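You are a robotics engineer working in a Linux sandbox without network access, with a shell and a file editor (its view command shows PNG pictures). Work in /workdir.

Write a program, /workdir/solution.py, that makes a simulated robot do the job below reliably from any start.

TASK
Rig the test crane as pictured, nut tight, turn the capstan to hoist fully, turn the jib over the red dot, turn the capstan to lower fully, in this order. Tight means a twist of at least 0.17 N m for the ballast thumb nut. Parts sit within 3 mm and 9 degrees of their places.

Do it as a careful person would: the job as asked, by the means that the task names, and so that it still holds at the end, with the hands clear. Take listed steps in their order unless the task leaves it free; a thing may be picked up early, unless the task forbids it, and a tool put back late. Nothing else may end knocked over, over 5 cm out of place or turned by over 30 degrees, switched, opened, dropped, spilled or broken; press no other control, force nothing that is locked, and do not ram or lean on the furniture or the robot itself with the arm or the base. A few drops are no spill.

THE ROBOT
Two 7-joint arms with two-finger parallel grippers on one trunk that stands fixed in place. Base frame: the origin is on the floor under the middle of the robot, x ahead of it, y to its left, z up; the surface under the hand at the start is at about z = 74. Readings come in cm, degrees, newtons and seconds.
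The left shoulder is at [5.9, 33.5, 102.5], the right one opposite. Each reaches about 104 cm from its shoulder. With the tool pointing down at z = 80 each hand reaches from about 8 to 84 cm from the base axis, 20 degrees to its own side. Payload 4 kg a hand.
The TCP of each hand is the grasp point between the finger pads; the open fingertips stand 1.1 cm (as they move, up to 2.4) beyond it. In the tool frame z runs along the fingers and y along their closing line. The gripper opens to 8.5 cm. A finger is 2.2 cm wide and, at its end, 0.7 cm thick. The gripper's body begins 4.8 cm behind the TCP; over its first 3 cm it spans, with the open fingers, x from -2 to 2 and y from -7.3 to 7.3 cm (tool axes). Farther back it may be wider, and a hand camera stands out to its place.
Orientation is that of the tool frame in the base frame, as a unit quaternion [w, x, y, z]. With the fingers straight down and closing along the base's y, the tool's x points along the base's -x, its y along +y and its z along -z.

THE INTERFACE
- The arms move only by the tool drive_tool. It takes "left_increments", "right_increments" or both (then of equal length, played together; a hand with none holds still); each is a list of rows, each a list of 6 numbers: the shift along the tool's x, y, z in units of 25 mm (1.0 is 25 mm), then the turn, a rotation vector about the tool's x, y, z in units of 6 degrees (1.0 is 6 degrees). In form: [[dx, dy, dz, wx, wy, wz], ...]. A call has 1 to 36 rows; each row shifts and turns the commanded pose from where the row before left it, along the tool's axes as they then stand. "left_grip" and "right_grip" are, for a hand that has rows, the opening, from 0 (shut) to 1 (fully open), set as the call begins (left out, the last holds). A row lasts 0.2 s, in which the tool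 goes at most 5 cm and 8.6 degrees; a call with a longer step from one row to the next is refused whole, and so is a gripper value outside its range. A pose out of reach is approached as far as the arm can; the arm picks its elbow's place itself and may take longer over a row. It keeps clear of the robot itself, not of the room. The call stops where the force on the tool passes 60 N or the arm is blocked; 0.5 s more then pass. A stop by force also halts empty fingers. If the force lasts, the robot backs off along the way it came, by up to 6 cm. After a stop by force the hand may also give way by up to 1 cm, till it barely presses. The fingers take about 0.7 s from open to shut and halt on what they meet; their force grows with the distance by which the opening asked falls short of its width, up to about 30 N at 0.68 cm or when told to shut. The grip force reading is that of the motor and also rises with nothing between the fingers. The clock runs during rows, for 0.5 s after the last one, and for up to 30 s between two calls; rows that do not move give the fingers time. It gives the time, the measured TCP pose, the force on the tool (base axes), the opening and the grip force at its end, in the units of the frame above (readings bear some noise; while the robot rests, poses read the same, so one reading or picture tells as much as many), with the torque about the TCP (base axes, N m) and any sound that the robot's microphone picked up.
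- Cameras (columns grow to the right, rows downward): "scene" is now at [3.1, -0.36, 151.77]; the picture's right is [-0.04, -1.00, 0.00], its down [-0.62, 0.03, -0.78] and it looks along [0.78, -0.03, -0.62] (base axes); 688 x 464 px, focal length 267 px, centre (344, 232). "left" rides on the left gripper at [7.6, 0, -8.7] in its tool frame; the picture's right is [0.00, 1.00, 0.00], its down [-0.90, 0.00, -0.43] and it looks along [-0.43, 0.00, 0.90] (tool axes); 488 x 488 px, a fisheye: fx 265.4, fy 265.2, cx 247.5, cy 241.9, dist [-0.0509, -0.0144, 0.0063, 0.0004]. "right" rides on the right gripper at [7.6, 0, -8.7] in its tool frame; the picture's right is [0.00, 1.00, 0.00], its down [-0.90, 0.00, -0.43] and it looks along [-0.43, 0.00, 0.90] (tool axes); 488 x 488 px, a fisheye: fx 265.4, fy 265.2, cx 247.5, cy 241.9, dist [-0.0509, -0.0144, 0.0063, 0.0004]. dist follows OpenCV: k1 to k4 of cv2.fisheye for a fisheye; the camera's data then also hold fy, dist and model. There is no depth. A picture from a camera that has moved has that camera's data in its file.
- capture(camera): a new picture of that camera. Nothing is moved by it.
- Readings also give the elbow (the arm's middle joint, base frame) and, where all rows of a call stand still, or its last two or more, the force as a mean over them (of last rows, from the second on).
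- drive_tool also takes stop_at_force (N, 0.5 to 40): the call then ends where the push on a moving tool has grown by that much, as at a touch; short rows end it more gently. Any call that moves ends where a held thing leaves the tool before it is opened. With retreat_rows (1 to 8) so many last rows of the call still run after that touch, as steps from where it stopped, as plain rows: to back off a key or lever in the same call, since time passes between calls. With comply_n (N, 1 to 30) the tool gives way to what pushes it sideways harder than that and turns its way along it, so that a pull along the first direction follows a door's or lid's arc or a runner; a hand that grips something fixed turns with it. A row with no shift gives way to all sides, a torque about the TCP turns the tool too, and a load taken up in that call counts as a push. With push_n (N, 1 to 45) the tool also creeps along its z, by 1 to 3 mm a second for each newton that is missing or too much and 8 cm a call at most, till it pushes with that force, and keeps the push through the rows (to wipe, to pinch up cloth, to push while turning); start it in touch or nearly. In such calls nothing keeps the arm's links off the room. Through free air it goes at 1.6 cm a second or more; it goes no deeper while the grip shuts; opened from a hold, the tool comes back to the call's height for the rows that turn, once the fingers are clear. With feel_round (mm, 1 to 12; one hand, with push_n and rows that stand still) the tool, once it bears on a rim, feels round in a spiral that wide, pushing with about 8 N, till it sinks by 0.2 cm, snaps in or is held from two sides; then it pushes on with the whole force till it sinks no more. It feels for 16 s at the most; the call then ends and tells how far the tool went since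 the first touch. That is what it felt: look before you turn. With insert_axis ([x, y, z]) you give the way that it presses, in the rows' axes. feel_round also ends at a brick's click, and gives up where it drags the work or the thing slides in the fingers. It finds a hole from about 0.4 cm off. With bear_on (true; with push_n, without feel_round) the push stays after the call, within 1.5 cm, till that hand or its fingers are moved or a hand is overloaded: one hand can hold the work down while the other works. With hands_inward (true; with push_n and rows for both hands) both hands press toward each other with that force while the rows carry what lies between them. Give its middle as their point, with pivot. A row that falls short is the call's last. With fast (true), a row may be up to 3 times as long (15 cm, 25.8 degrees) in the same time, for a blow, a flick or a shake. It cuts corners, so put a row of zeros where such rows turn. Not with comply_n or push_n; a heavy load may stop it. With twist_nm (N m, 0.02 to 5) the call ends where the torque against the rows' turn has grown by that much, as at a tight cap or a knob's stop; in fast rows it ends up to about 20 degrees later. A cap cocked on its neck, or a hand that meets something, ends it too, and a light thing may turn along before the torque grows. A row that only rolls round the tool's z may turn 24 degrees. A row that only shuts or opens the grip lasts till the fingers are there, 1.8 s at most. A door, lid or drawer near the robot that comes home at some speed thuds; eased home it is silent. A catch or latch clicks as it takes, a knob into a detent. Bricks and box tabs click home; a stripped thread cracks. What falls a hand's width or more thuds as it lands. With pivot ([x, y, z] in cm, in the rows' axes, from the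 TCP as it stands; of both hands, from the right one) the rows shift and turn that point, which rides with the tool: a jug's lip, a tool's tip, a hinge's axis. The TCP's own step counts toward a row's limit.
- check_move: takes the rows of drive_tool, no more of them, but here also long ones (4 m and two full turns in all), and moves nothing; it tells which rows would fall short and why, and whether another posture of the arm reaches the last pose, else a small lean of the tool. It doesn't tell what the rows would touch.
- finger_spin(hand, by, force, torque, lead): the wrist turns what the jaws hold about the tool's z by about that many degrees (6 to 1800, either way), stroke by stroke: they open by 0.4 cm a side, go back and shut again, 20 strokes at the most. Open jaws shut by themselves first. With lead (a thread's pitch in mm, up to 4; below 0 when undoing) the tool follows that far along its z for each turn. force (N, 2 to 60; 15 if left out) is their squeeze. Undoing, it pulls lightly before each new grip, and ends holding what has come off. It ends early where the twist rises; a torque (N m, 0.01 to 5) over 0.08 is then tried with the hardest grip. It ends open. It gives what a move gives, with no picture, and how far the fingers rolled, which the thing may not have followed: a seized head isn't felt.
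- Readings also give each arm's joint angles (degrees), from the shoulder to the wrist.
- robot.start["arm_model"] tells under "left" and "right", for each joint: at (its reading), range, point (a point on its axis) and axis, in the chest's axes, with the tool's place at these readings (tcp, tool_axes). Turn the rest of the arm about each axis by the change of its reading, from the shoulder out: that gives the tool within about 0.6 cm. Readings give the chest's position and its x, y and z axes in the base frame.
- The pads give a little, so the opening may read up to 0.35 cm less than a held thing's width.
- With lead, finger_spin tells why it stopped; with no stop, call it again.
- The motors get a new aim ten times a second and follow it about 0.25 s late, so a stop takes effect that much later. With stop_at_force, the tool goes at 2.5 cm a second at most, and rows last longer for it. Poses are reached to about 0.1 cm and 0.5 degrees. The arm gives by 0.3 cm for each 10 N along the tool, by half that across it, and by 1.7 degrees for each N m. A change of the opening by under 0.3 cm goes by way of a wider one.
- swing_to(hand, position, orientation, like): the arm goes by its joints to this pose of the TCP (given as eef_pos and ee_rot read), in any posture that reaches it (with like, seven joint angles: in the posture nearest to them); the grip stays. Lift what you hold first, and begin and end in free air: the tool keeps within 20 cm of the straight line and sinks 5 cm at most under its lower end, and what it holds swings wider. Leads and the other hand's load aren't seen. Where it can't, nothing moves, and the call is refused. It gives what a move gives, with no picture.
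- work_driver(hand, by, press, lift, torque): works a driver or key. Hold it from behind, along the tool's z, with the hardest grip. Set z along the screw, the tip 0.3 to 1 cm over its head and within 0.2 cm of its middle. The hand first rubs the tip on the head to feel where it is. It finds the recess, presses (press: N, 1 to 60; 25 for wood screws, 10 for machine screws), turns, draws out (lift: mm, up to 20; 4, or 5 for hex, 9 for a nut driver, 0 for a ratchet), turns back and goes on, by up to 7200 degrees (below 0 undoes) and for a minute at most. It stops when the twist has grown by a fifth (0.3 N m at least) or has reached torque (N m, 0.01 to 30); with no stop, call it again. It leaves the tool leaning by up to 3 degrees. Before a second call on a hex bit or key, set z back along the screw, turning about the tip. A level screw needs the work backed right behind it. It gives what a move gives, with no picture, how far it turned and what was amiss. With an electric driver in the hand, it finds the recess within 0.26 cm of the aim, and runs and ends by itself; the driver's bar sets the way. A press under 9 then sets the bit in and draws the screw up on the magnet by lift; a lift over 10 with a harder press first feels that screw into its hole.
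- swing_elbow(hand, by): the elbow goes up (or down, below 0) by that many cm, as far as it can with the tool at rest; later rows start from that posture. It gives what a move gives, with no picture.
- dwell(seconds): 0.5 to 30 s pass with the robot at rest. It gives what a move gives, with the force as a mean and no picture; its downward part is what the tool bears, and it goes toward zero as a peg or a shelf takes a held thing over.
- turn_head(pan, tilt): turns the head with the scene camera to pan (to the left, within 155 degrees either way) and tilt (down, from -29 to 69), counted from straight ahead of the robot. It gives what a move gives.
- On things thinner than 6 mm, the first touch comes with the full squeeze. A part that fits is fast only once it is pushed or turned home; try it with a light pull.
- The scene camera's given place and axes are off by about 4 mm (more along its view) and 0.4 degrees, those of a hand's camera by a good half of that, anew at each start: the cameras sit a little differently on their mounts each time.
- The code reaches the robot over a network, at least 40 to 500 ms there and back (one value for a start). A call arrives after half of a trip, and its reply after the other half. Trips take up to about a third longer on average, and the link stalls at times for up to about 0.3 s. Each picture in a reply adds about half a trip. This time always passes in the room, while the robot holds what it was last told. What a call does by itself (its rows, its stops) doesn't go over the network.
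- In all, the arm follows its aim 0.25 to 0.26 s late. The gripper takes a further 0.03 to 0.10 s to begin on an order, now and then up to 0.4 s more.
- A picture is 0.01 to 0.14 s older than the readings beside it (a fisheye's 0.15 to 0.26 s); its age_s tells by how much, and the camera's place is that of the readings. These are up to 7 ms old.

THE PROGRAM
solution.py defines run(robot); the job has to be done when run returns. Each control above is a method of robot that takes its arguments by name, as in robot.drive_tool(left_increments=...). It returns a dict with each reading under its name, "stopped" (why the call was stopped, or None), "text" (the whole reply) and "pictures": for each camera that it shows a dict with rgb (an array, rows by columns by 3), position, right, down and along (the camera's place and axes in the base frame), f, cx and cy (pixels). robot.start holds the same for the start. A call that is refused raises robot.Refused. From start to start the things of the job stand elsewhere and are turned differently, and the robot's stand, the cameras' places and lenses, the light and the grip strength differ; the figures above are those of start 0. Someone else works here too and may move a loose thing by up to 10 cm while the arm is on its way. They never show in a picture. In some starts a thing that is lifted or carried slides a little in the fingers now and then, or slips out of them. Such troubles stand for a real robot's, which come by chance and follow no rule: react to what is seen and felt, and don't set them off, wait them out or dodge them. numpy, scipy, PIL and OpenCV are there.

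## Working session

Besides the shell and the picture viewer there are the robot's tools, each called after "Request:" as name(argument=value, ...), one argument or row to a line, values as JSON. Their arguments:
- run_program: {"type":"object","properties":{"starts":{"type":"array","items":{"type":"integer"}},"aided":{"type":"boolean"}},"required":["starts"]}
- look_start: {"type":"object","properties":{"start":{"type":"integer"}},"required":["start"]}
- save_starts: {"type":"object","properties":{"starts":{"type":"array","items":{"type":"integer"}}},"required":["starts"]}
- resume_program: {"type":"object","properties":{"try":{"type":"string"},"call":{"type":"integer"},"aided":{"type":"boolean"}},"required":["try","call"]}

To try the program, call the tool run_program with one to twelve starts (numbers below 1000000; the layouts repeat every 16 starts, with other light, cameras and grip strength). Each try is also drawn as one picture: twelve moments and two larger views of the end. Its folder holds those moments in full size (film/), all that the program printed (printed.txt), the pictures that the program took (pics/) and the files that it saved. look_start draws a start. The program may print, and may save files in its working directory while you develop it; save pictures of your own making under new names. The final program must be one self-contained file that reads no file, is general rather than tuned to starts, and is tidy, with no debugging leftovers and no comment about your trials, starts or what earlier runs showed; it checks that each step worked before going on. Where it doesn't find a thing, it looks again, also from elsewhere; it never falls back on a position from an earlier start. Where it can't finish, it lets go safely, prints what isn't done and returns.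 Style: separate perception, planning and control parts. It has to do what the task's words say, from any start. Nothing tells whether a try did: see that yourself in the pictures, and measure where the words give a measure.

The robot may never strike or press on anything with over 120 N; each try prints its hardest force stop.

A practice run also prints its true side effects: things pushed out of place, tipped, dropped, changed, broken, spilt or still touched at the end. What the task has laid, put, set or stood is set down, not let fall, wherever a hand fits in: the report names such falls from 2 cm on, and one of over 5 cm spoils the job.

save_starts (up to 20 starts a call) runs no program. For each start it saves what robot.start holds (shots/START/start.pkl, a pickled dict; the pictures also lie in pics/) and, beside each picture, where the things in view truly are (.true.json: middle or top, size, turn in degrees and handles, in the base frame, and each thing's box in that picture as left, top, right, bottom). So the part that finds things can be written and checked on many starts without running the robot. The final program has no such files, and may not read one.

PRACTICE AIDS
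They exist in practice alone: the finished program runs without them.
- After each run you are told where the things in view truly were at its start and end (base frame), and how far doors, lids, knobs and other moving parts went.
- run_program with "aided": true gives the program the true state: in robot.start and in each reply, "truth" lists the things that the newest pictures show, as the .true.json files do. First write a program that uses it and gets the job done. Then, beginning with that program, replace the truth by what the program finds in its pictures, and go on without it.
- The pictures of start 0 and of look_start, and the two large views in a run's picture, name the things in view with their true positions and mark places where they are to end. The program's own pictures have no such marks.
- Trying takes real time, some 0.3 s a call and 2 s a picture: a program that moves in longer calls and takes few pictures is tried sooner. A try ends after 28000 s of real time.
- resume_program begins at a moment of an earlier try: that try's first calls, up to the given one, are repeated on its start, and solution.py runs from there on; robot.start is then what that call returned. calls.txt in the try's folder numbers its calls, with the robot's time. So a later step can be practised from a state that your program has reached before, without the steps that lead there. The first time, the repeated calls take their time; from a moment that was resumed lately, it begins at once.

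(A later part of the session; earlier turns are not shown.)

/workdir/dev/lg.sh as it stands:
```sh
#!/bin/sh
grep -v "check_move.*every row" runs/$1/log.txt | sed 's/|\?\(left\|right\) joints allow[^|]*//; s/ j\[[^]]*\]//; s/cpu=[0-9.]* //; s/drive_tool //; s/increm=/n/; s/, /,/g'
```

Request:
run_program(
  starts=[160,161,162,167,168,169,170,171,172,173,174,175],
  aided=true,
)

```text
start 160: the program ran to its end; ended at 1306 s after 740 calls; force stops 0; side effects: none; picture: runs/019_start160/film.png
truly, at the start (base frame, cm): ballast slab middle [70.3, 23.1, 75.2], turned -77.0 degrees; ballast slab middle [78.9, 13.3, 75.1], turned 43.0 degrees; ballast slab middle [61.4, 22.7, 75.2], turned -125.0 degrees; ballast thumb nut middle [54.7, 16.5, 75.3], turned -48.0 degrees; engine hood middle [77.4, 23.6, 76.2], turned -2.0 degrees; exhaust stack middle [67.6, 17.0, 76.5], turned -147.0 degrees; crane cab middle [54.3, 23.8, 76.6], turned -95.0 degrees; capstan knob middle [50.2, 8.2, 74.9], turned -119.0 degrees; capstan middle [62.5, -14.1, 82.1], turned to -0.0 degrees (shut 0.0, open 300.0); jib middle [62.5, -18.4, 83.7], turned to 0.0 degrees (shut 0.0, open 170.0); hoist rope middle [62.5, -32.3, 93.6], turned to -0.0 degrees (shut -60.0, open 60.0); hook block middle [62.5, -32.3, 80.0], slid to -0.0 (shut -0.1, open 8.2); crane test site middle [66.0, -17.5, 77.0], turned -90.0 degrees; crane parts board middle [66.0, 14.5, 74.7], turned -90.0 degrees
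truly, at the end (base frame, cm): ballast slab middle [54.7, -22.1, 82.5], turned -150.0 degrees; ballast slab middle [54.7, -22.1, 83.7], turned -149.0 degrees; ballast slab middle [54.7, -22.1, 81.3], turned -150.0 degrees; ballast thumb nut middle [54.8, -22.1, 85.0], turned 163.0 degrees; engine hood middle [62.3, -13.2, 82.3], turned 31.0 degrees; exhaust stack middle [63.3, -12.6, 85.0], turned 97.0 degrees; crane cab middle [66.8, -19.2, 82.7], turned 31.0 degrees; capstan knob middle [59.6, -19.2, 84.8], turned -88.0 degrees; capstan middle [59.6, -19.2, 82.1], turned to 0.7 degrees (shut 0.0, open 300.0); jib middle [63.2, -17.0, 83.7], turned to 121.0 degrees (shut 0.0, open 170.0); blue bench towel middle [44.5, 59.0, 75.6]; blue club t-shirt middle [60.5, -51.5, 77.1]; yellow duster middle [58.5, 55.9, 75.6]
truly, parts that move: capstan turns from 0 (shut) to 300 (open) degrees: -0 at the start, -0 to 299.1 on the way, 0.7 at the end; jib turns from 0 (shut) to 170 (open) degrees: 0 at the start, 0 to 121 on the way, 121 at the end; hoist rope turns from -60 (shut) to 60 (open) degrees: -0 at the start, -0.2 to 1.4 on the way, -0.2 at the end; hook block slides from -1 (shut) to 82 (open) mm: -0 at the start, -0 to 78.3 on the way, 0.2 at the end
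0 Now finding the crane.
102 Now fitting the ballast slab.
198 Now fitting the ballast slab.
294 Now fitting the ballast slab.
332 Setback: the ballast slab slipped out of the left hand.
436 Now fitting the thumb nut.
699 Now fitting the engine hood.
800 Now fitting the exhaust stack.
902 Now fitting the cab.
1002 Now fitting the capstan knob.
1054 Now hoisting.
1146 Now turning the jib.
1197 Now lowering.
1300 The crane is rigged and tested.
1306 calls 740 pics 121 cpu 110

start 161: the program ran to its end; ended at 1215 s after 759 calls; force stops 0; side effects: none; picture: runs/019_start161/film.png
truly, at the start (base frame, cm): ballast slab middle [53.6, 33.7, 74.6], turned 50.0 degrees; ballast slab middle [66.7, 17.5, 75.2], turned -35.0 degrees; ballast slab middle [78.1, 29.1, 75.2], turned 156.0 degrees; ballast thumb nut middle [71.1, 39.3, 74.7], turned 19.0 degrees; engine hood middle [43.4, 8.8, 75.6], turned 63.0 degrees; exhaust stack middle [59.9, 8.2, 75.9], turned -128.0 degrees; crane cab middle [70.7, 29.3, 76.6], turned -98.0 degrees; capstan knob middle [74.7, 13.1, 75.5], turned -82.0 degrees; capstan middle [62.5, -9.1, 82.1], turned to -0.0 degrees (shut 0.0, open 300.0); jib middle [62.5, -13.4, 83.7], turned to 0.0 degrees (shut 0.0, open 170.0); crane parts board middle [66.0, 19.5, 74.7], turned -90.0 degrees; hook block middle [62.5, -27.3, 80.0], slid to -0.0 (shut -0.1, open 8.2); yellow duster middle [58.5, 60.8, 75.6]; crane test site middle [66.0, -12.5, 77.0], turned -90.0 degrees; blue bench towel middle [44.5, 64.0, 75.6]; leaflet middle [92.5, 10.8, 87.3], turned -88.0 degrees
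truly, at the end (base frame, cm): ballast slab middle [54.7, -16.9, 82.5], turned -150.0 degrees; ballast slab middle [54.6, -16.9, 81.3], turned 30.0 degrees; ballast slab middle [54.6, -16.9, 83.7], turned 29.0 degrees; ballast thumb nut middle [54.7, -16.9, 85.0], turned -99.0 degrees; engine hood middle [62.4, -8.2, 82.3], turned 30.0 degrees; exhaust stack middle [63.4, -7.6, 85.0], turned 107.0 degrees; crane cab middle [66.7, -14.4, 82.7], turned 29.0 degrees; capstan knob middle [59.5, -14.2, 84.8], turned -59.0 degrees; capstan middle [59.5, -14.2, 82.1], turned to 0.7 degrees (shut 0.0, open 300.0); jib middle [63.3, -12.0, 83.7], turned to 119.6 degrees (shut 0.0, open 170.0); blue bench towel middle [44.5, 64.0, 75.6]; blue club t-shirt middle [60.5, -46.5, 77.1]; yellow duster middle [58.5, 60.8, 75.6]
truly, parts that move: capstan turns from 0 (shut) to 300 (open) degrees: -0 at the start, -0 to 299.4 on the way, 0.7 at the end; jib turns from 0 (shut) to 170 (open) degrees: 0 at the start, 0 to 121.4 on the way, 119.6 at the end; hook block slides from -1 (shut) to 82 (open) mm: -0 at the start, -0 to 78.4 on the way, 0.2 at the end; hoist rope turns from -60 (shut) to 60 (open) degrees: -0 at the start, -0.2 to 0.2 on the way, -0 at the end
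0 Now finding the crane.
114 Now fitting the ballast slab.
161 Setback: the ballast slab has been moved.
203 Now fitting the ballast slab.
285 Now fitting the ballast slab.
368 Now fitting the thumb nut.
400 Setback: the thumb nut slipped out of the left hand.
428 Setback: the thumb nut slipped out of the left hand.
669 Now fitting the engine hood.
719 Now fitting the exhaust stack.
810 Now fitting the cab.
897 Now fitting the capstan knob.
987 Now hoisting.
1070 Now turning the jib.
1113 Now lowering.
1209 The crane is rigged and tested.
1215 calls 759 pics 134 cpu 126

start 162: the program ran to its end; ended at 1292 s after 741 calls; force stops 0; side effects: none; picture: runs/019_start162/film.png
truly, at the start (base frame, cm): ballast slab middle [76.9, 40.3, 74.6], turned -178.0 degrees; ballast slab middle [59.7, 8.3, 75.1], turned -76.0 degrees; ballast slab middle [52.4, 21.4, 75.0], turned -155.0 degrees; ballast thumb nut middle [54.8, 38.6, 74.7], turned -135.0 degrees; engine hood middle [75.1, 25.4, 76.2], turned 142.0 degrees; exhaust stack middle [81.8, 27.2, 75.9], turned 10.0 degrees; crane cab middle [77.5, 16.5, 76.6], turned -9.0 degrees; capstan knob middle [48.5, 30.9, 74.9], turned 165.0 degrees; capstan middle [62.5, -9.1, 82.1], turned to -0.0 degrees (shut 0.0, open 300.0); jib middle [62.5, -13.4, 83.7], turned to 0.0 degrees (shut 0.0, open 170.0); crane parts board middle [66.0, 19.5, 74.7], turned -90.0 degrees; hook block middle [62.5, -27.3, 80.0], slid to -0.0 (shut -0.1, open 8.2); crane test site middle [66.0, -12.5, 77.0], turned -90.0 degrees; yellow duster middle [58.5, 60.8, 75.6]
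truly, at the end (base frame, cm): ballast slab middle [54.8, -17.2, 83.7], turned -149.0 degrees; ballast slab middle [54.8, -17.2, 81.3], turned -149.0 degrees; ballast slab middle [54.8, -17.1, 82.5], turned -149.0 degrees; ballast thumb nut middle [54.8, -17.2, 85.0], turned 76.0 degrees; engine hood middle [62.2, -8.2, 82.3], turned 31.0 degrees; exhaust stack middle [63.3, -7.6, 85.0], turned 132.0 degrees; crane cab middle [66.8, -14.2, 82.7], turned 31.0 degrees; capstan knob middle [59.6, -14.3, 84.8], turned -163.0 degrees; capstan middle [59.6, -14.3, 82.1], turned to 0.0 degrees (shut 0.0, open 300.0); jib middle [63.2, -12.0, 83.7], turned to 121.2 degrees (shut 0.0, open 170.0); blue bench towel middle [44.5, 64.0, 75.6]; blue club t-shirt middle [60.5, -46.5, 77.1]; yellow duster middle [58.5, 60.8, 75.6]
truly, parts that move: capstan turns from 0 (shut) to 300 (open) degrees: -0 at the start, -0 to 299.2 on the way, 0 at the end; jib turns from 0 (shut) to 170 (open) degrees: 0 at the start, 0 to 121.2 on the way, 121.2 at the end; hook block slides from -1 (shut) to 82 (open) mm: -0 at the start, -0 to 78.3 on the way, 0 at the end; hoist rope turns from -60 (shut) to 60 (open) degrees: -0 at the start, -0.3 to 0.3 on the way, -0.2 at the end
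0 Now finding the crane.
114 Now fitting the ballast slab.
207 Now fitting the ballast slab.
300 Now fitting the ballast slab.
394 Now fitting the thumb nut.
657 Now fitting the engine hood.
752 Now fitting the exhaust stack.
857 Now fitting the cab.
958 Now fitting the capstan knob.
1050 Now hoisting.
1136 Now turning the jib.
1186 Now lowering.
1287 The crane is rigged and tested.
1292 calls 741 pics 121 cpu 111

start 167: the program ran to its end; ended at 1680 s after 1132 calls; force stops 0; side effects: none; picture: runs/019_start167/film.png
truly, at the start (base frame, cm): ballast slab middle [47.4, 27.9, 74.6], turned -113.0 degrees; ballast slab middle [71.5, 15.7, 75.2], turned -6.0 degrees; ballast slab middle [81.2, 31.7, 74.6], turned 110.0 degrees; ballast thumb nut middle [79.9, 8.8, 75.2], turned 73.0 degrees; engine hood middle [60.7, 19.1, 76.2], turned -15.0 degrees; exhaust stack middle [52.6, 20.5, 75.9], turned 63.0 degrees; crane cab middle [64.5, 32.8, 75.3], turned -147.0 degrees; capstan knob middle [79.3, 24.8, 75.3], turned -165.0 degrees; capstan middle [62.5, -9.1, 82.1], turned to -0.0 degrees (shut 0.0, open 300.0); jib middle [62.5, -13.4, 83.7], turned to 0.0 degrees (shut 0.0, open 170.0); hook block middle [62.5, -27.3, 80.0], slid to -0.0 (shut -0.1, open 8.2); crane test site middle [66.0, -12.5, 77.0], turned -90.0 degrees; blue club t-shirt middle [60.5, -46.5, 77.1]; crane parts board middle [66.0, 19.5, 74.7], turned -90.0 degrees
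truly, at the end (base frame, cm): ballast slab middle [54.6, -17.0, 81.3], turned -150.0 degrees; ballast slab middle [54.7, -17.0, 82.5], turned -150.0 degrees; ballast slab middle [54.7, -17.0, 83.7], turned -150.0 degrees; ballast thumb nut middle [54.7, -16.9, 85.0], turned -18.0 degrees; engine hood middle [62.4, -8.2, 82.3], turned 30.0 degrees; exhaust stack middle [63.4, -7.6, 85.0], turned -60.0 degrees; crane cab middle [66.7, -14.3, 82.7], turned 30.0 degrees; capstan knob middle [59.5, -14.2, 84.8], turned -77.0 degrees; capstan middle [59.5, -14.2, 82.1], turned to 0.3 degrees (shut 0.0, open 300.0); jib middle [63.2, -12.0, 83.7], turned to 119.6 degrees (shut 0.0, open 170.0); blue bench towel middle [44.5, 64.0, 75.6]; blue club t-shirt middle [60.5, -46.5, 77.1]; yellow duster middle [58.5, 60.9, 75.6]
truly, parts that move: capstan turns from 0 (shut) to 300 (open) degrees: -0 at the start, -0 to 299.7 on the way, 0.3 at the end; jib turns from 0 (shut) to 170 (open) degrees: 0 at the start, 0 to 119.6 on the way, 119.6 at the end; hook block slides from -1 (shut) to 82 (open) mm: -0 at the start, -0 to 78.5 on the way, 0.1 at the end; hoist rope turns from -60 (shut) to 60 (open) degrees: -0 at the start, -0.2 to 1 on the way, 0.2 at the end
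0 Now finding the crane.
180 Now fitting the ballast slab.
244 Setback: the ballast slab slipped out of the right hand.
279 Setback: the ballast slab slipped out of the right hand.
325 Now fitting the ballast slab.
387 Setback: the ballast slab slipped out of the right hand.
471 Now fitting the ballast slab.
501 Setback: neither hand can get at the ballast slab.
507 Setback: the ballast slab isn't where it was seen.
598 Now fitting the thumb nut.
714 Setback: the thumb nut slipped out of the right hand.
1088 Now fitting the engine hood.
1179 Now fitting the exhaust stack.
1267 Now fitting the cab.
1369 Now fitting the capstan knob.
1408 Setback: the capstan knob slipped out of the left hand.
1409 Setback: the left arm was stopped (stopped in row 3 (left hand): the held thing left the tool; the commanded pose is now the measured one).
1465 Now hoisting.
1549 Now turning the jib.
1587 Now lowering.
1675 The crane is rigged and tested.
1680 calls 1132 pics 200 cpu 180

start 168: the program ran to its end; ended at 8014 s after 7581 calls; force stops 0; side effects: none; picture: runs/019_start168/film.png
truly, at the start (base frame, cm): ballast slab middle [57.2, 36.7, 74.6], turned -76.0 degrees; ballast slab middle [65.0, 10.9, 75.2], turned 175.0 degrees; ballast slab middle [71.4, 28.6, 75.2], turned -144.0 degrees; ballast thumb nut middle [72.3, 35.1, 74.7], turned -32.0 degrees; engine hood middle [41.9, 22.2, 75.6], turned 60.0 degrees; exhaust stack middle [58.9, 16.7, 76.5], turned -72.0 degrees; crane cab middle [45.9, 9.7, 75.3], turned 116.0 degrees; capstan knob middle [53.2, 8.5, 75.4], turned 70.0 degrees; capstan middle [57.5, -9.1, 82.1], turned to -0.0 degrees (shut 0.0, open 300.0); jib middle [57.5, -13.4, 83.7], turned to 0.0 degrees (shut 0.0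, open 170.0); hoist rope middle [57.5, -27.3, 93.6], turned to -0.0 degrees (shut -60.0, open 60.0); hook block middle [57.5, -27.3, 80.0], slid to -0.0 (shut -0.1, open 8.2); crane test site middle [61.0, -12.5, 77.0], turned -90.0 degrees; crane parts board middle [61.0, 19.5, 74.7], turned -90.0 degrees; blue club t-shirt middle [55.5, -46.5, 77.1]
truly, at the end (base frame, cm): ballast slab middle [57.4, -3.5, 82.5], turned 91.0 degrees; ballast slab middle [57.4, -3.5, 81.3], turned 90.0 degrees; ballast slab middle [57.4, -3.5, 83.7], turned 90.0 degrees; ballast thumb nut middle [57.3, -3.5, 85.0], turned 159.0 degrees; engine hood middle [61.3, -14.4, 82.3], turned -89.0 degrees; exhaust stack middle [61.4, -15.6, 85.0], turned -133.0 degrees; crane cab middle [38.6, -0.5, 76.0], turned 61.0 degrees; capstan knob middle [53.2, 8.5, 75.4], turned 70.0 degrees; capstan middle [57.4, -9.1, 82.1], turned to -0.0 degrees (shut 0.0, open 300.0); jib middle [57.5, -13.4, 83.7], turned to 1.0 degrees (shut 0.0, open 170.0); hoist rope middle [57.8, -27.3, 93.6], turned to 0.0 degrees (shut -60.0, open 60.0); blue club t-shirt middle [55.5, -46.5, 77.1]; blue bench towel middle [39.5, 64.0, 75.6]; hook block middle [57.8, -27.3, 80.0], slid to -0.0 (shut -0.1, open 8.2); yellow duster middle [53.5, 60.9, 75.6]
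truly, parts that move: capstan turns from 0 (shut) to 300 (open) degrees: -0 at the start, -0 to -0 on the way, -0 at the end; jib turns from 0 (shut) to 170 (open) degrees: 0 at the start, 0 to 1.1 on the way, 1 at the end; hoist rope turns from -60 (shut) to 60 (open) degrees: -0 at the start, -0.1 to 0.1 on the way, 0 at the end; hook block slides from -1 (shut) to 82 (open) mm: -0 at the start, -0 to -0 on the way, -0 at the end
fitting the exhaust stack.
833 Now fitting the cab.
868 Setback: the right hand has no free way to its aim.
1046 Setback: the cab won't stand upright.
1200 Setback: the cab won't stand upright.
1357 Setback: the cab won't stand upright.
1507 Setback: the cab won't stand upright.
1659 Setback: the cab won't stand upright.
1814 Setback: the cab won't stand upright.
1965 Setback: the cab won't stand upright.
1965 Setback: the cab won't stand upright.
2136 Setback: the cab won't stand upright.
2287 Setback: the cab won't stand upright.
2441 Setback: the cab won't stand upright.
2595 Setback: the cab won't stand upright.
2751 Setback: the cab won't stand upright.
2899 Setback: the cab won't stand upright.
3040 Setback: the cab won't stand upright.
3192 Setback: the cab won't stand upright.
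3192 Setback: the cab won't stand upright.
3366 Setback: the cab won't stand upright.
3525 Setback: the cab won't stand upright.
3682 Setback: the cab won't stand upright.
3832 Setback: the cab won't stand upright.
3980 Setback: the cab won't stand upright.
4128 Setback: the cab won't stand upright.
4277 Setback: the cab won't stand upright.
4424 Setback: the cab won't stand upright.
4424 Setback: the cab won't stand upright.
4593 Setback: the cab won't stand upright.
4742 Setback: the cab won't stand upright.
4884 Setback: the cab won't stand upright.
5038 Setback: the cab won't stand upright.
5187 Setback: the cab won't stand upright.
5330 Setback: the cab won't stand upright.
5479 Setback: the cab won't stand upright.
5632 Setback: the cab won't stand upright.
5632 Setback: the cab won't stand upright.
5791 Setback: the cab won't stand upright.
5941 Setback: the cab won't stand upright.
6099 Setback: the cab won't stand upright.
6251 Setback: the cab won't stand upright.
6406 Setback: the cab won't stand upright.
6560 Setback: the cab won't stand upright.
6714 Setback: the cab won't stand upright.
6870 Setback: the cab won't stand upright.
6870 Setback: the cab won't stand upright.
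6897 Setback: the cab has been moved.
7056 Setback: the cab won't stand upright.
7211 Setback: the cab won't stand upright.
7370 Setback: the cab won't stand upright.
7526 Setback: the cab won't stand upright.
7685 Setback: the cab won't stand upright.
7840 Setback: the cab won't stand upright.
7996 Setback: the cab won't stand upright.
7996 Setback: the cab won't stand upright.
7996 Not done: fitting the cab and all after it, since the cab won't stand upright.
8014 calls 7581 pics 787 cpu 1424

start 169: the program ran to its end; ended at 1190 s after 693 calls; force stops 0; side effects: none; picture: runs/019_start169/film.png
truly, at the start (base frame, cm): ballast slab middle [75.3, 24.6, 74.9], turned -10.0 degrees; ballast slab middle [45.9, 21.6, 74.9], turned -67.0 degrees; ballast slab middle [67.4, 12.2, 75.2], turned 42.0 degrees; ballast thumb nut middle [44.8, 27.4, 74.7], turned -30.0 degrees; engine hood middle [56.0, 10.1, 76.2], turned -111.0 degrees; exhaust stack middle [65.6, 18.5, 76.5], turned 36.0 degrees; crane cab middle [47.6, 4.4, 76.4], turned 156.0 degrees; capstan knob middle [66.0, 24.5, 75.5], turned 65.0 degrees; capstan middle [57.5, -14.1, 82.1], turned to -0.0 degrees (shut 0.0, open 300.0); jib middle [57.5, -18.4, 83.7], turned to 0.0 degrees (shut 0.0, open 170.0); hoist rope middle [57.5, -32.3, 93.6], turned to -0.0 degrees (shut -60.0, open 60.0); hook block middle [57.5, -32.3, 80.0], slid to -0.0 (shut -0.1, open 8.2); crane parts board middle [61.0, 14.5, 74.7], turned -90.0 degrees; crane test site middle [61.0, -17.5, 77.0], turned -90.0 degrees; blue club t-shirt middle [55.5, -51.5, 77.1]; yellow duster middle [53.5, 55.9, 75.6]
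truly, at the end (base frame, cm): ballast slab middle [49.8, -22.1, 83.7], turned 31.0 degrees; ballast slab middle [49.8, -22.1, 81.3], turned 31.0 degrees; ballast slab middle [49.8, -22.2, 82.5], turned 31.0 degrees; ballast thumb nut middle [49.8, -22.2, 85.0], turned -125.0 degrees; engine hood middle [57.2, -13.2, 82.3], turned 31.0 degrees; exhaust stack middle [58.2, -12.6, 85.0], turned 99.0 degrees; crane cab middle [61.8, -19.2, 82.7], turned 31.0 degrees; capstan knob middle [54.6, -19.3, 84.8], turned 116.0 degrees; capstan middle [54.6, -19.3, 82.1], turned to -0.0 degrees (shut 0.0, open 300.0); jib middle [58.2, -17.0, 83.7], turned to 121.6 degrees (shut 0.0, open 170.0); blue bench towel middle [39.5, 59.0, 75.6]; blue club t-shirt middle [55.5, -51.5, 77.1]; yellow duster middle [53.5, 55.9, 75.6]
truly, parts that move: capstan turns from 0 (shut) to 300 (open) degrees: -0 at the start, -0 to 300 on the way, -0 at the end; jib turns from 0 (shut) to 170 (open) degrees: 0 at the start, 0 to 121.6 on the way, 121.6 at the end; hoist rope turns from -60 (shut) to 60 (open) degrees: -0 at the start, -0.1 to 0.1 on the way, 0 at the end; hook block slides from -1 (shut) to 82 (open) mm: -0 at the start, -0 to 78.5 on the way, -0 at the end
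0 Now finding the crane.
104 Now fitting the ballast slab.
183 Now fitting the ballast slab.
269 Now fitting the ballast slab.
350 Now fitting the thumb nut.
612 Now fitting the engine hood.
701 Now fitting the exhaust stack.
790 Now fitting the cab.
867 Now fitting the capstan knob.
959 Now hoisting.
1045 Now turning the jib.
1088 Now lowering.
1183 The crane is rigged and tested.
1190 calls 693 pics 121 cpu 113

start 170: the program ran to its end; ended at 1085 s after 725 calls; force stops 0; side effects: none; picture: runs/019_start170/film.png
truly, at the start (base frame, cm): ballast slab middle [71.9, 18.6, 75.2], turned -35.0 degrees; ballast slab middle [65.5, 33.7, 74.6], turned -96.0 degrees; ballast slab middle [53.0, 15.3, 75.0], turned 180.0 degrees; ballast thumb nut middle [61.0, 13.6, 75.3], turned 5.0 degrees; engine hood middle [79.2, 24.8, 75.9], turned -77.0 degrees; exhaust stack middle [42.9, 4.8, 75.9], turned 6.0 degrees; crane cab middle [76.3, 32.2, 76.0], turned -34.0 degrees; capstan knob middle [53.0, 24.0, 75.4], turned 129.0 degrees; capstan middle [62.5, -14.1, 82.1], turned to -0.0 degrees (shut 0.0, open 300.0); jib middle [62.5, -18.4, 83.7], turned to 0.0 degrees (shut 0.0, open 170.0); hoist rope middle [62.5, -32.3, 93.6], turned to -0.0 degrees (shut -60.0, open 60.0); hook block middle [62.5, -32.3, 80.0], slid to -0.0 (shut -0.1, open 8.2); crane test site middle [66.0, -17.5, 77.0], turned -90.0 degrees; blue club t-shirt middle [60.5, -51.5, 77.1]; crane parts board middle [66.0, 14.5, 74.7], turned -90.0 degrees
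truly, at the end (base frame, cm): ballast slab middle [54.7, -22.0, 82.5], turned 30.0 degrees; ballast slab middle [54.8, -22.0, 83.7], turned 30.0 degrees; ballast slab middle [54.7, -22.0, 81.3], turned -150.0 degrees; ballast thumb nut middle [54.7, -22.0, 85.0], turned -140.0 degrees; engine hood middle [62.3, -13.2, 82.3], turned 30.0 degrees; exhaust stack middle [63.4, -12.6, 85.0], turned 46.0 degrees; crane cab middle [66.7, -19.3, 82.7], turned 30.0 degrees; capstan knob middle [59.6, -19.2, 84.8], turned -132.0 degrees; capstan middle [59.6, -19.2, 82.1], turned to 0.6 degrees (shut 0.0, open 300.0); jib middle [63.3, -17.0, 83.7], turned to 120.3 degrees (shut 0.0, open 170.0); blue bench towel middle [44.5, 59.0, 75.6]; blue club t-shirt middle [60.5, -51.5, 77.1]; yellow duster middle [58.5, 55.8, 75.6]
truly, parts that move: capstan turns from 0 (shut) to 300 (open) degrees: -0 at the start, -0 to 299.9 on the way, 0.6 at the end; jib turns from 0 (shut) to 170 (open) degrees: 0 at the start, 0 to 120.9 on the way, 120.3 at the end; hoist rope turns from -60 (shut) to 60 (open) degrees: -0 at the start, -0.2 to 1.1 on the way, -0.2 at the end; hook block slides from -1 (shut) to 82 (open) mm: -0 at the start, -0 to 78.5 on the way, 0.1 at the end
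0 Now finding the crane.
108 Now fitting the ballast slab.
184 Now fitting the ballast slab.
262 Now fitting the ballast slab.
338 Now fitting the thumb nut.
581 Now fitting the engine hood.
675 Now fitting the exhaust stack.
714 Now fitting the cab.
803 Now fitting the capstan knob.
880 Now hoisting.
954 Now turning the jib.
993 Now lowering.
1078 The crane is rigged and tested.
1085 calls 725 pics 123 cpu 111

start 171: the program ran to its end; ended at 1425 s after 836 calls; force stops 0; side effects: none; picture: runs/019_start171/film.png
truly, at the start (base frame, cm): ballast slab middle [66.9, 3.7, 75.2], turned -154.0 degrees; ballast slab middle [45.9, 8.3, 74.6], turned -127.0 degrees; ballast slab middle [86.2, 17.3, 74.6], turned 130.0 degrees; ballast thumb nut middle [56.0, -2.4, 75.3], turned 150.0 degrees; engine hood middle [48.8, 0.9, 75.6], turned 69.0 degrees; exhaust stack middle [64.2, -7.4, 75.9], turned 90.0 degrees; crane cab middle [67.8, 20.3, 76.0], turned -17.0 degrees; capstan knob middle [55.8, 16.1, 75.2], turned 174.0 degrees; capstan middle [62.5, -24.1, 82.1], turned to -0.0 degrees (shut 0.0, open 300.0); jib middle [62.5, -28.4, 83.7], turned to 0.0 degrees (shut 0.0, open 170.0); hoist rope middle [62.5, -42.3, 93.6], turned to -0.0 degrees (shut -60.0, open 60.0); hook block middle [62.5, -42.3, 80.0], slid to -0.0 (shut -0.1, open 8.2); crane parts board middle [66.0, 4.5, 74.7], turned -90.0 degrees; crane test site middle [66.0, -27.5, 77.0], turned -90.0 degrees
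truly, at the end (base frame, cm): ballast slab middle [55.0, -32.5, 82.5], turned -146.0 degrees; ballast slab middle [55.0, -32.5, 81.3], turned -146.0 degrees; ballast slab middle [55.0, -32.5, 83.7], turned -146.0 degrees; ballast thumb nut middle [55.0, -32.6, 85.0], turned 80.0 degrees; engine hood middle [62.0, -23.2, 82.3], turned 34.0 degrees; exhaust stack middle [63.0, -22.6, 85.0], turned 122.0 degrees; crane cab middle [66.9, -29.0, 82.7], turned 34.0 degrees; capstan knob middle [59.7, -29.4, 84.8], turned 111.0 degrees; capstan middle [59.7, -29.4, 82.1], turned to 0.1 degrees (shut 0.0, open 300.0); jib middle [63.2, -27.0, 83.7], turned to 123.9 degrees (shut 0.0, open 170.0); blue bench towel middle [44.5, 49.0, 75.6]; yellow duster middle [58.5, 45.9, 75.6]; blue club t-shirt middle [60.5, -61.5, 77.1]; crane test site middle [66.0, -27.5, 77.0], turned -90.0 degrees
truly, parts that move: capstan turns from 0 (shut) to 300 (open) degrees: -0 at the start, -0 to 298.9 on the way, 0.1 at the end; jib turns from 0 (shut) to 170 (open) degrees: 0 at the start, 0 to 123.9 on the way, 123.9 at the end; hoist rope turns from -60 (shut) to 60 (open) degrees: -0 at the start, -0.3 to 0.2 on the way, 0.2 at the end; hook block slides from -1 (shut) to 82 (open) mm: -0 at the start, -0 to 78.2 on the way, 0 at the end
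0 Now finding the crane.
121 Now fitting the ballast slab.
222 Now fitting the ballast slab.
290 Setback: the ballast slab slipped out of the right hand.
328 Setback: the ballast slab slipped out of the right hand.
371 Setback: neither hand can get at the ballast slab.
407 Setback: neither hand can get at the ballast slab.
442 Setback: neither hand can get at the ballast slab.
520 Now fitting the ballast slab.
633 Now fitting the thumb nut.
874 Now fitting the engine hood.
931 Now fitting the exhaust stack.
984 Now fitting the cab.
1089 Now fitting the capstan knob.
1192 Now hoisting.
1286 Now turning the jib.
1329 Now lowering.
1417 The crane is rigged and tested.
1425 calls 836 pics 139 cpu 123

start 172: the program ran to its end; ended at 1180 s after 787 calls; force stops 0; side effects: none; picture: runs/019_start172/film.png
truly, at the start (base frame, cm): ballast slab middle [72.4, 30.7, 75.1], turned -13.0 degrees; ballast slab middle [65.9, 30.6, 75.1], turned 166.0 degrees; ballast slab middle [46.6, 16.1, 75.0], turned 102.0 degrees; ballast thumb nut middle [57.5, 38.3, 74.7], turned 19.0 degrees; engine hood middle [39.0, 24.4, 75.6], turned 12.0 degrees; exhaust stack middle [69.0, 18.2, 76.5], turned 172.0 degrees; crane cab middle [54.6, 29.6, 76.6], turned -116.0 degrees; capstan knob middle [51.1, 23.7, 75.5], turned 122.0 degrees; capstan middle [57.5, -9.1, 82.1], turned to -0.0 degrees (shut 0.0, open 300.0); jib middle [57.5, -13.4, 83.7], turned to 0.0 degrees (shut 0.0, open 170.0); hoist rope middle [57.5, -27.3, 93.6], turned to -0.0 degrees (shut -60.0, open 60.0); hook block middle [57.5, -27.3, 80.0], slid to -0.0 (shut -0.1, open 8.2); crane parts board middle [61.0, 19.5, 74.7], turned -90.0 degrees; crane test site middle [61.0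, -12.5, 77.0], turned -90.0 degrees
truly, at the end (base frame, cm): ballast slab middle [49.7, -16.9, 83.7], turned 30.0 degrees; ballast slab middle [49.7, -17.0, 82.5], turned 30.0 degrees; ballast slab middle [49.7, -17.0, 81.3], turned -150.0 degrees; ballast thumb nut middle [49.7, -17.0, 85.0], turned 44.0 degrees; engine hood middle [57.3, -8.2, 82.3], turned 30.0 degrees; exhaust stack middle [58.4, -7.6, 85.0], turned 44.0 degrees; crane cab middle [61.7, -14.3, 82.7], turned 30.0 degrees; capstan knob middle [54.6, -14.2, 84.8], turned 179.0 degrees; capstan middle [54.6, -14.2, 82.1], turned to 0.5 degrees (shut 0.0, open 300.0); jib middle [58.3, -12.0, 83.7], turned to 120.0 degrees (shut 0.0, open 170.0); blue club t-shirt middle [55.5, -46.5, 77.1]; blue bench towel middle [39.5, 64.0, 75.6]; yellow duster middle [53.5, 60.9, 75.6]
truly, parts that move: capstan turns from 0 (shut) to 300 (open) degrees: -0 at the start, -0 to 299.5 on the way, 0.5 at the end; jib turns from 0 (shut) to 170 (open) degrees: 0 at the start, 0 to 121.6 on the way, 120 at the end; hoist rope turns from -60 (shut) to 60 (open) degrees: -0 at the start, -0.3 to 0.2 on the way, 0.2 at the end; hook block slides from -1 (shut) to 82 (open) mm: -0 at the start, -0 to 78.4 on the way, 0.1 at the end
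0 Now finding the crane.
101 Now fitting the ballast slab.
164 Now fitting the ballast slab.
258 Now fitting the ballast slab.
341 Now fitting the thumb nut.
586 Now fitting the engine hood.
650 Setback: the engine hood slipped out of the right hand.
735 Now fitting the exhaust stack.
817 Now fitting the cab.
900 Now fitting the capstan knob.
979 Now hoisting.
1049 Now turning the jib.
1090 Now lowering.
1173 The crane is rigged and tested.
1180 calls 787 pics 128 cpu 124

start 173: the program ran to its end; ended at 815 s after 470 calls; force stops 0; side effects: none; picture: runs/019_start173/film.png
truly, at the start (base frame, cm): ballast slab middle [41.3, 33.1, 74.6], turned -136.0 degrees; ballast slab middle [79.0, 29.1, 75.1], turned -95.0 degrees; ballast slab middle [86.7, 36.3, 74.6], turned -61.0 degrees; ballast thumb nut middle [46.7, 17.3, 74.7], turned 28.0 degrees; engine hood middle [70.8, 40.0, 75.6], turned -169.0 degrees; exhaust stack middle [67.7, 9.9, 76.5], turned 165.0 degrees; crane cab middle [48.6, 10.6, 76.0], turned -85.0 degrees; capstan knob middle [56.4, 9.4, 75.5], turned 80.0 degrees; capstan middle [62.5, -9.1, 82.1], turned to -0.0 degrees (shut 0.0, open 300.0); jib middle [62.5, -13.4, 83.7], turned to 0.0 degrees (shut 0.0, open 170.0); hoist rope middle [62.5, -27.3, 93.6], turned to -0.0 degrees (shut -60.0, open 60.0); crane parts board middle [66.0, 19.5, 74.7], turned -90.0 degrees; hook block middle [62.5, -27.3, 80.0], slid to -0.0 (shut -0.1, open 8.2); crane test site middle [66.0, -12.5, 77.0], turned -90.0 degrees; yellow duster middle [58.5, 60.8, 75.6]; blue bench towel middle [44.5, 64.0, 75.6]
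truly, at the end (base frame, cm): ballast slab middle [62.5, -3.5, 81.3], turned 90.0 degrees; ballast slab middle [62.5, -3.6, 82.5], turned 90.0 degrees; ballast slab middle [96.1, 33.1, 74.6], turned -71.0 degrees; ballast thumb nut middle [46.7, 17.3, 74.7], turned 28.0 degrees; engine hood middle [70.8, 40.0, 75.6], turned -169.0 degrees; exhaust stack middle [67.7, 9.9, 76.5], turned 165.0 degrees; crane cab middle [48.6, 10.6, 76.0], turned -85.0 degrees; capstan knob middle [56.4, 9.4, 75.5], turned 80.0 degrees; capstan middle [62.5, -9.1, 82.1], turned to -0.0 degrees (shut 0.0, open 300.0); jib middle [62.5, -13.4, 83.7], turned to 0.3 degrees (shut 0.0, open 170.0); blue bench towel middle [44.5, 64.0, 75.6]; blue club t-shirt middle [60.5, -46.5, 77.1]; hook block middle [62.6, -27.3, 80.0], slid to -0.0 (shut -0.1, open 8.2); yellow duster middle [58.5, 60.8, 75.6]
truly, parts that move: capstan turns from 0 (shut) to 300 (open) degrees: -0 at the start, -0 to -0 on the way, -0 at the end; jib turns from 0 (shut) to 170 (open) degrees: 0 at the start, 0 to 0.3 on the way, 0.3 at the end; hoist rope turns from -60 (shut) to 60 (open) degrees: -0 at the start, -0.2 to -0 on the way, -0.1 at the end; hook block slides from -1 (shut) to 82 (open) mm: -0 at the start, -0 to -0 on the way, -0 at the end
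0 Now finding the crane.
129 Now fitting the ballast slab.
159 Setback: the ballast slab slipped out of the left hand.
268 Now fitting the ballast slab.
303 Setback: the ballast slab slipped out of the left hand.
403 Now fitting the ballast slab.
431 Setback: the ballast slab has been moved.
456 Setback: neither hand can get at the ballast slab.
475 Setback: neither hand can get at the ballast slab.
495 Setback: neither hand can get at the ballast slab.
512 Setback: neither hand can get at the ballast slab.
531 Setback: neither hand can get at the ballast slab.
551 Setback: neither hand can get at the ballast slab.
569 Setback: neither hand can get at the ballast slab.
569 Setback: neither hand can get at the ballast slab.
603 Setback: neither hand can get at the ballast slab.
620 Setback: neither hand can get at the ballast slab.
638 Setback: neither hand can get at the ballast slab.
656 Setback: neither hand can get at the ballast slab.
674 Setback: neither hand can get at the ballast slab.
691 Setback: neither hand can get at the ballast slab.
710 Setback: neither hand can get at the ballast slab.
729 Setback: neither hand can get at the ballast slab.
729 Setback: neither hand can get at the ballast slab.
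748 Setback: the right hand didn't get a proper hold of the ballast slab.
769 Setback: the right hand didn't get a proper hold of the ballast slab.
789 Setback: the right hand didn't get a proper hold of the ballast slab.
809 Setback: the right hand didn't get a proper hold of the ballast slab.
809 Not done: fitting the ballast slab and all after it, since the right hand didn't get a proper hold of the ballast slab.
814 calls 470 pics 81 cpu 70

start 174: the program ran to its end; ended at 1230 s after 769 calls; force stops 0; side effects: none; picture: runs/019_start174/film.png
truly, at the start (base frame, cm): ballast slab middle [49.4, 16.9, 74.6], turned 16.0 degrees; ballast slab middle [51.0, 37.5, 74.6], turned -148.0 degrees; ballast slab middle [66.8, 39.0, 74.6], turned -44.0 degrees; ballast thumb nut middle [55.4, 24.6, 75.3], turned 17.0 degrees; engine hood middle [72.1, 27.4, 76.2], turned 122.0 degrees; exhaust stack middle [80.4, 13.3, 75.9], turned 38.0 degrees; crane cab middle [47.9, 26.0, 76.0], turned -76.0 degrees; capstan knob middle [63.5, 13.8, 75.5], turned 110.0 degrees; capstan middle [62.5, -9.1, 82.1], turned to -0.0 degrees (shut 0.0, open 300.0); jib middle [62.5, -13.4, 83.7], turned to 0.0 degrees (shut 0.0, open 170.0); hoist rope middle [62.5, -27.3, 93.6], turned to -0.0 degrees (shut -60.0, open 60.0); hook block middle [62.5, -27.3, 80.0], slid to -0.0 (shut -0.1, open 8.2); crane test site middle [66.0, -12.5, 77.0], turned -90.0 degrees; crane parts board middle [66.0, 19.5, 74.7], turned -90.0 degrees; blue club t-shirt middle [60.5, -46.5, 77.1]
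truly, at the end (base frame, cm): ballast slab middle [54.9, -17.3, 81.3], turned -148.0 degrees; ballast slab middle [54.8, -17.2, 82.5], turned 32.0 degrees; ballast slab middle [54.9, -17.2, 83.7], turned 32.0 degrees; ballast thumb nut middle [54.9, -17.2, 85.0], turned 19.0 degrees; engine hood middle [62.2, -8.2, 82.3], turned 32.0 degrees; exhaust stack middle [63.2, -7.6, 85.0], turned -44.0 degrees; crane cab middle [66.8, -14.2, 82.7], turned 32.0 degrees; capstan knob middle [59.6, -14.3, 84.8], turned 61.0 degrees; capstan middle [59.6, -14.3, 82.1], turned to 0.4 degrees (shut 0.0, open 300.0); jib middle [63.2, -12.0, 83.7], turned to 122.0 degrees (shut 0.0, open 170.0); blue bench towel middle [44.5, 64.0, 75.6]; blue club t-shirt middle [60.5, -46.5, 77.1]; yellow duster middle [58.5, 60.9, 75.6]
truly, parts that move: capstan turns from 0 (shut) to 300 (open) degrees: -0 at the start, -0 to 299.5 on the way, 0.4 at the end; jib turns from 0 (shut) to 170 (open) degrees: 0 at the start, 0 to 122 on the way, 122 at the end; hoist rope turns from -60 (shut) to 60 (open) degrees: -0 at the start, -0.2 to 1.1 on the way, -0.1 at the end; hook block slides from -1 (shut) to 82 (open) mm: -0 at the start, -0 to 78.4 on the way, 0.1 at the end
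0 Now finding the crane.
104 Now fitting the ballast slab.
185 Now fitting the ballast slab.
272 Now fitting the ballast slab.
356 Now fitting the thumb nut.
609 Now fitting the engine hood.
647 Setback: the engine hood slipped out of the left hand.
648 Setback: the left arm was stopped (stopped in row 2 (left hand): the held thing left the tool; the commanded pose is now the measured one).
705 Now fitting the exhaust stack.
739 Setback: the exhaust stack slipped out of the left hand.
831 Now fitting the cab.
921 Now fitting the capstan knob.
1006 Now hoisting.
1088 Now turning the jib.
1131 Now lowering.
1225 The crane is rigged and tested.
1230 calls 769 pics 129 cpu 119

start 175: the program ran to its end; ended at 1554 s after 775 calls; force stops 0; side effects: none; picture: runs/019_start175/film.png
truly, at the start (base frame, cm): ballast slab middle [71.3, 35.4, 74.6], turned -89.0 degrees; ballast slab middle [42.5, 35.3, 74.6], turned 54.0 degrees; ballast slab middle [57.0, 11.0, 75.2], turned -95.0 degrees; ballast thumb nut middle [63.2, 28.4, 75.3], turned -117.0 degrees; engine hood middle [50.5, 25.8, 76.2], turned 178.0 degrees; exhaust stack middle [49.0, 19.5, 76.5], turned 164.0 degrees; crane cab middle [59.6, 22.8, 76.6], turned 86.0 degrees; capstan knob middle [72.6, 27.1, 75.5], turned 11.0 degrees; capstan middle [57.5, -9.1, 82.1], turned to -0.0 degrees (shut 0.0, open 300.0); jib middle [57.5, -13.4, 83.7], turned to 0.0 degrees (shut 0.0, open 170.0); hoist rope middle [57.5, -27.3, 93.6], turned to -0.0 degrees (shut -60.0, open 60.0); hook block middle [57.5, -27.3, 80.0], slid to -0.0 (shut -0.1, open 8.2); crane test site middle [61.0, -12.5, 77.0], turned -90.0 degrees; crane parts board middle [61.0, 19.5, 74.7], turned -90.0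 degrees; blue club t-shirt middle [55.5, -46.5, 77.1]
truly, at the end (base frame, cm): ballast slab middle [49.9, -17.3, 83.7], turned -148.0 degrees; ballast slab middle [49.8, -17.2, 82.5], turned 32.0 degrees; ballast slab middle [49.9, -17.3, 81.3], turned -148.0 degrees; ballast thumb nut middle [49.9, -17.3, 85.0], turned -76.0 degrees; engine hood middle [57.2, -8.2, 82.3], turned 32.0 degrees; exhaust stack middle [58.2, -7.6, 85.0], turned 48.0 degrees; crane cab middle [61.8, -14.2, 82.7], turned 32.0 degrees; capstan knob middle [54.6, -14.3, 84.8], turned -36.0 degrees; capstan middle [54.6, -14.3, 82.1], turned to 0.5 degrees (shut 0.0, open 300.0); jib middle [58.2, -12.0, 83.7], turned to 122.1 degrees (shut 0.0, open 170.0); blue club t-shirt middle [55.5, -46.5, 77.1]; blue bench towel middle [39.5, 64.0, 75.6]; yellow duster middle [53.5, 60.9, 75.6]
truly, parts that move: capstan turns from 0 (shut) to 300 (open) degrees: -0 at the start, -0 to 299.5 on the way, 0.5 at the end; jib turns from 0 (shut) to 170 (open) degrees: 0 at the start, 0 to 122.1 on the way, 122.1 at the end; hoist rope turns from -60 (shut) to 60 (open) degrees: -0 at the start, -0.2 to 0.3 on the way, 0.1 at the end; hook block slides from -1 (shut) to 82 (open) mm: -0 at the start, -0 to 78.4 on the way, 0.1 at the end
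0 Now finding the crane.
140 Now fitting the ballast slab.
248 Now fitting the ballast slab.
362 Now fitting the ballast slab.
474 Now fitting the thumb nut.
549 Setback: the thumb nut has been moved.
782 Now fitting the engine hood.
908 Now fitting the exhaust stack.
1025 Now fitting the cab.
1146 Now fitting the capstan knob.
1269 Now hoisting.
1366 Now turning the jib.
1428 Now lowering.
1543 The crane is rigged and tested.
1554 calls 775 pics 126 cpu 116
```

```bash
cd /workdir; sh dev/lg.sh 019_start168 > /tmp/l.txt; awk '/Now fitting the cab/{p=1} p' /tmp/l.txt | grep -E "recognise|#####|grip>set_fingers|release|judge" | head -42 | cut -c1-165
```

```text
##### Now fitting the cab.
   * recognise cab [45.94,9.71,75.32] yaw 116.2 tilt 89.9 ERR [0.04,0.01,0.02] tyaw 116.0 ttilt 89 score 55.7 col 0.89 rim 0.67 shown 1.00
   * judge cab [45.91,9.74,75.33] yaw 116.5 tilt 89.7 ERR [0.01,0.04,0.03] tyaw 116.0 ttilt 89 score 14.6 col 0.56 rim 0.66 shown 1.00
483 t=862.2 relay>pick>grip>set_fingers r n1 grip=0.0 -> [44.86,9.22,76.82,17.64,-35.76,206.06] F[-0.3,-0.8,0.3] M[-0.05,0.03,-0.05] w3.82 
##### Setback: the right hand has no free way to its aim.
499 t=883.7 empty_hand>set_down>release>set_fingers r n1 grip=0.63 -> [39.3,7.24,77.24,43.11,25.2,120.31] F[0.6,0.6,0.4] M[-0.02,0.01,-0.02] w5.33 
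   * recognise cab [38.57,8.6,76.0] yaw 30.3 tilt 0.1 ERR [-0.03,0.1,-0.0] tyaw 30.0 ttilt 0 score 48.1 col 0.76 rim 0.77 shown 1.00
   * judge cab [38.65,8.54,75.98] yaw 30.3 tilt 0.1 ERR [0.05,0.04,-0.02] tyaw 30.0 ttilt 0 score 17.6 col 0.70 rim 0.65 shown 1.00
526 t=909.9 relay>pick>grip>set_fingers r n1 grip=0.0 -> [38.64,8.62,77.91,0.19,0.17,30.27] F[0.2,-0.2,0.3] M[-0.03,0.04,0.01] w2.65 
531 t=918.3 relay>set_down>release>set_fingers r n1 grip=0.49 -> [38.47,-0.6,77.9,-0.1,-0.06,60.0] F[0.2,0.3,-0.5] M[-0.03,-0.02,0.03] w4.14 
   * recognise cab [38.47,-0.68,75.96] yaw 60.2 tilt 0.1 ERR [0.07,0.02,-0.04] tyaw 60.0 ttilt 0 score 43.5 col 0.63 rim 0.78 shown 1.00
   * judge cab [38.48,-0.68,75.95] yaw 60.3 tilt 0.1 ERR [0.08,0.02,-0.05] tyaw 60.0 ttilt 0 score 14.8 col 0.54 rim 0.65 shown 1.00
553 t=940.5 relay>pick>grip>set_fingers r n1 grip=0.0 -> [38.36,-0.73,77.73,0.4,0.23,60.67] F[0.5,-0.2,0.9] M[0.0,0.01,0.0] w2.63 
558 t=949.4 relay>set_down>release>set_fingers r n1 grip=0.49 -> [38.58,8.5,77.73,-0.02,0.26,60.1] F[-0.4,0.8,-0.6] M[0.03,0.02,0.01] w4.15 
   * recognise cab [38.65,8.55,75.97] yaw 60.2 tilt 0.3 ERR [0.05,0.05,-0.03] tyaw 60.0 ttilt 0 score 46.0 col 0.78 rim 0.75 shown 1.00
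   * judge cab [38.65,8.55,75.96] yaw 60.5 tilt 0.3 ERR [0.05,0.05,-0.04] tyaw 60.0 ttilt 0 score 16.9 col 0.69 rim 0.64 shown 1.00
587 t=973.8 relay>pick>grip>set_fingers r n1 grip=0.0 -> [38.6,8.46,77.77,0.28,0.43,60.1] F[0.3,0.8,0.8] M[0.03,-0.02,0.01] w2.63 
592 t=982.2 relay>set_down>release>set_fingers r n1 grip=0.49 -> [38.57,-0.36,77.79,0.0,-0.0,59.75] F[-0.9,0.9,-1.2] M[0.02,0.01,0.03] w4.12 
   * recognise cab [38.64,-0.34,75.95] yaw 60.0 tilt 0.1 ERR [0.04,-0.04,-0.05] tyaw 60.0 ttilt 0 score 43.3 col 0.61 rim 0.78 shown 1.00
   * judge cab [38.64,-0.31,75.94] yaw 60.0 tilt 0.1 ERR [0.04,-0.01,-0.06] tyaw 60.0 ttilt 0 score 15.9 col 0.59 rim 0.66 shown 1.00
614 t=1003.7 relay>pick>grip>set_fingers r n1 grip=0.0 -> [38.71,-0.46,77.88,-0.27,0.24,60.1] F[-0.1,0.1,0.1] M[0.03,0.0,-0.02] w2.66 
619 t=1011.9 relay>set_down>release>set_fingers r n1 grip=0.49 -> [38.6,8.37,77.9,0.0,-0.0,59.84] F[-0.4,-0.4,0.5] M[-0.01,0.02,0.03] w4.13 
   * recognise cab [38.63,8.37,75.97] yaw 60.3 tilt 0.1 ERR [0.03,0.07,-0.03] tyaw 60.0 ttilt 0 score 45.3 col 0.78 rim 0.75 shown 1.00
   * judge cab [38.65,8.36,75.96] yaw 60.5 tilt 0.1 ERR [0.05,0.06,-0.04] tyaw 60.0 ttilt 0 score 16.2 col 0.68 rim 0.63 shown 1.00
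649 t=1036.6 relay>pick>grip>set_fingers r n1 grip=0.0 -> [38.66,8.3,77.94,-0.23,0.4,60.51] F[-0.1,-0.3,0.2] M[0.03,0.05,0.0] w2.64 
654 t=1044.9 relay>set_down>release>set_fingers r n1 grip=0.49 -> [38.37,-0.32,77.92,0.08,0.31,60.26] F[0.2,1.2,-0.1] M[0.01,0.02,-0.02] w4.12 
##### Setback: the cab won't stand upright.
   * recognise cab [38.42,-0.26,75.95] yaw 60.3 tilt 0.1 ERR [0.02,0.04,-0.05] tyaw 60.0 ttilt 0 score 42.9 col 0.62 rim 0.78 shown 1.00
   * judge cab [38.41,-0.27,75.95] yaw 60.3 tilt 0.1 ERR [0.01,0.03,-0.05] tyaw 60.0 ttilt 0 score 14.4 col 0.51 rim 0.66 shown 1.00
676 t=1067.5 relay>pick>grip>set_fingers r n1 grip=0.0 -> [38.5,-0.29,77.94,0.24,0.27,60.26] F[-0.3,-0.9,3.5] M[-0.02,0.05,0.01] w2.66 
681 t=1075.5 relay>set_down>release>set_fingers r n1 grip=0.49 -> [38.62,8.58,77.95,-0.1,-0.06,59.75] F[-0.1,1.2,-0.9] M[0.01,0.03,-0.03] w4.11 
   * recognise cab [38.67,8.57,75.99] yaw 59.7 tilt 0.1 ERR [0.07,0.07,-0.01] tyaw 60.0 ttilt 0 score 46.0 col 0.78 rim 0.75 shown 1.00
   * judge cab [38.65,8.57,75.98] yaw 60.0 tilt 0.1 ERR [0.05,0.07,-0.02] tyaw 60.0 ttilt 0 score 16.2 col 0.68 rim 0.62 shown 1.00
708 t=1097.8 relay>pick>grip>set_fingers r n1 grip=0.0 -> [38.58,8.59,77.87,0.24,0.27,60.0] F[0.8,-0.2,0.2] M[-0.02,-0.01,0.02] w2.64 
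713 t=1106.4 relay>set_down>release>set_fingers r n1 grip=0.49 -> [38.38,-0.41,77.87,0.06,-0.1,60.0] F[0.4,-0.6,-0.3] M[-0.01,0.02,0.02] w4.14 
   * recognise cab [38.42,-0.38,75.95] yaw 60.0 tilt 0.1 ERR [0.02,0.02,-0.05] tyaw 60.0 ttilt 0 score 43.0 col 0.63 rim 0.77 shown 1.00
   * judge cab [38.43,-0.38,75.94] yaw 60.2 tilt 0.1 ERR [0.03,0.02,-0.06] tyaw 60.0 ttilt 0 score 14.7 col 0.52 rim 0.66 shown 1.00
734 t=1128.6 relay>pick>grip>set_fingers r n1 grip=0.0 -> [38.47,-0.44,77.94,-0.17,0.3,60.0] F[-0.3,0.1,0.5] M[0.03,0.0,-0.01] w2.68 
739 t=1136.9 relay>set_down>release>set_fingers r n1 grip=0.49 -> [38.41,8.52,77.96,0.1,0.06,59.9] F[-0.4,-0.2,-0.6] M[-0.02,-0.03,0.0] w4.24 
   * recognise cab [38.45,8.58,75.96] yaw 59.8 tilt 0.1 ERR [0.05,0.08,-0.04] tyaw 60.0 ttilt 0 score 45.0 col 0.78 rim 0.74 shown 1.00
   * judge cab [38.46,8.55,75.96] yaw 59.9 tilt 0.2 ERR [0.06,0.05,-0.04] tyaw 60.0 ttilt 0 score 17.3 col 0.68 rim 0.65 shown 1.00
767 t=1159.8 relay>pick>grip>set_fingers r n1 grip=0.0 -> [38.42,8.5,77.87,0.26,0.01,59.49] F[0.0,0.9,-0.5] M[-0.01,-0.01,-0.03] w2.65 
```

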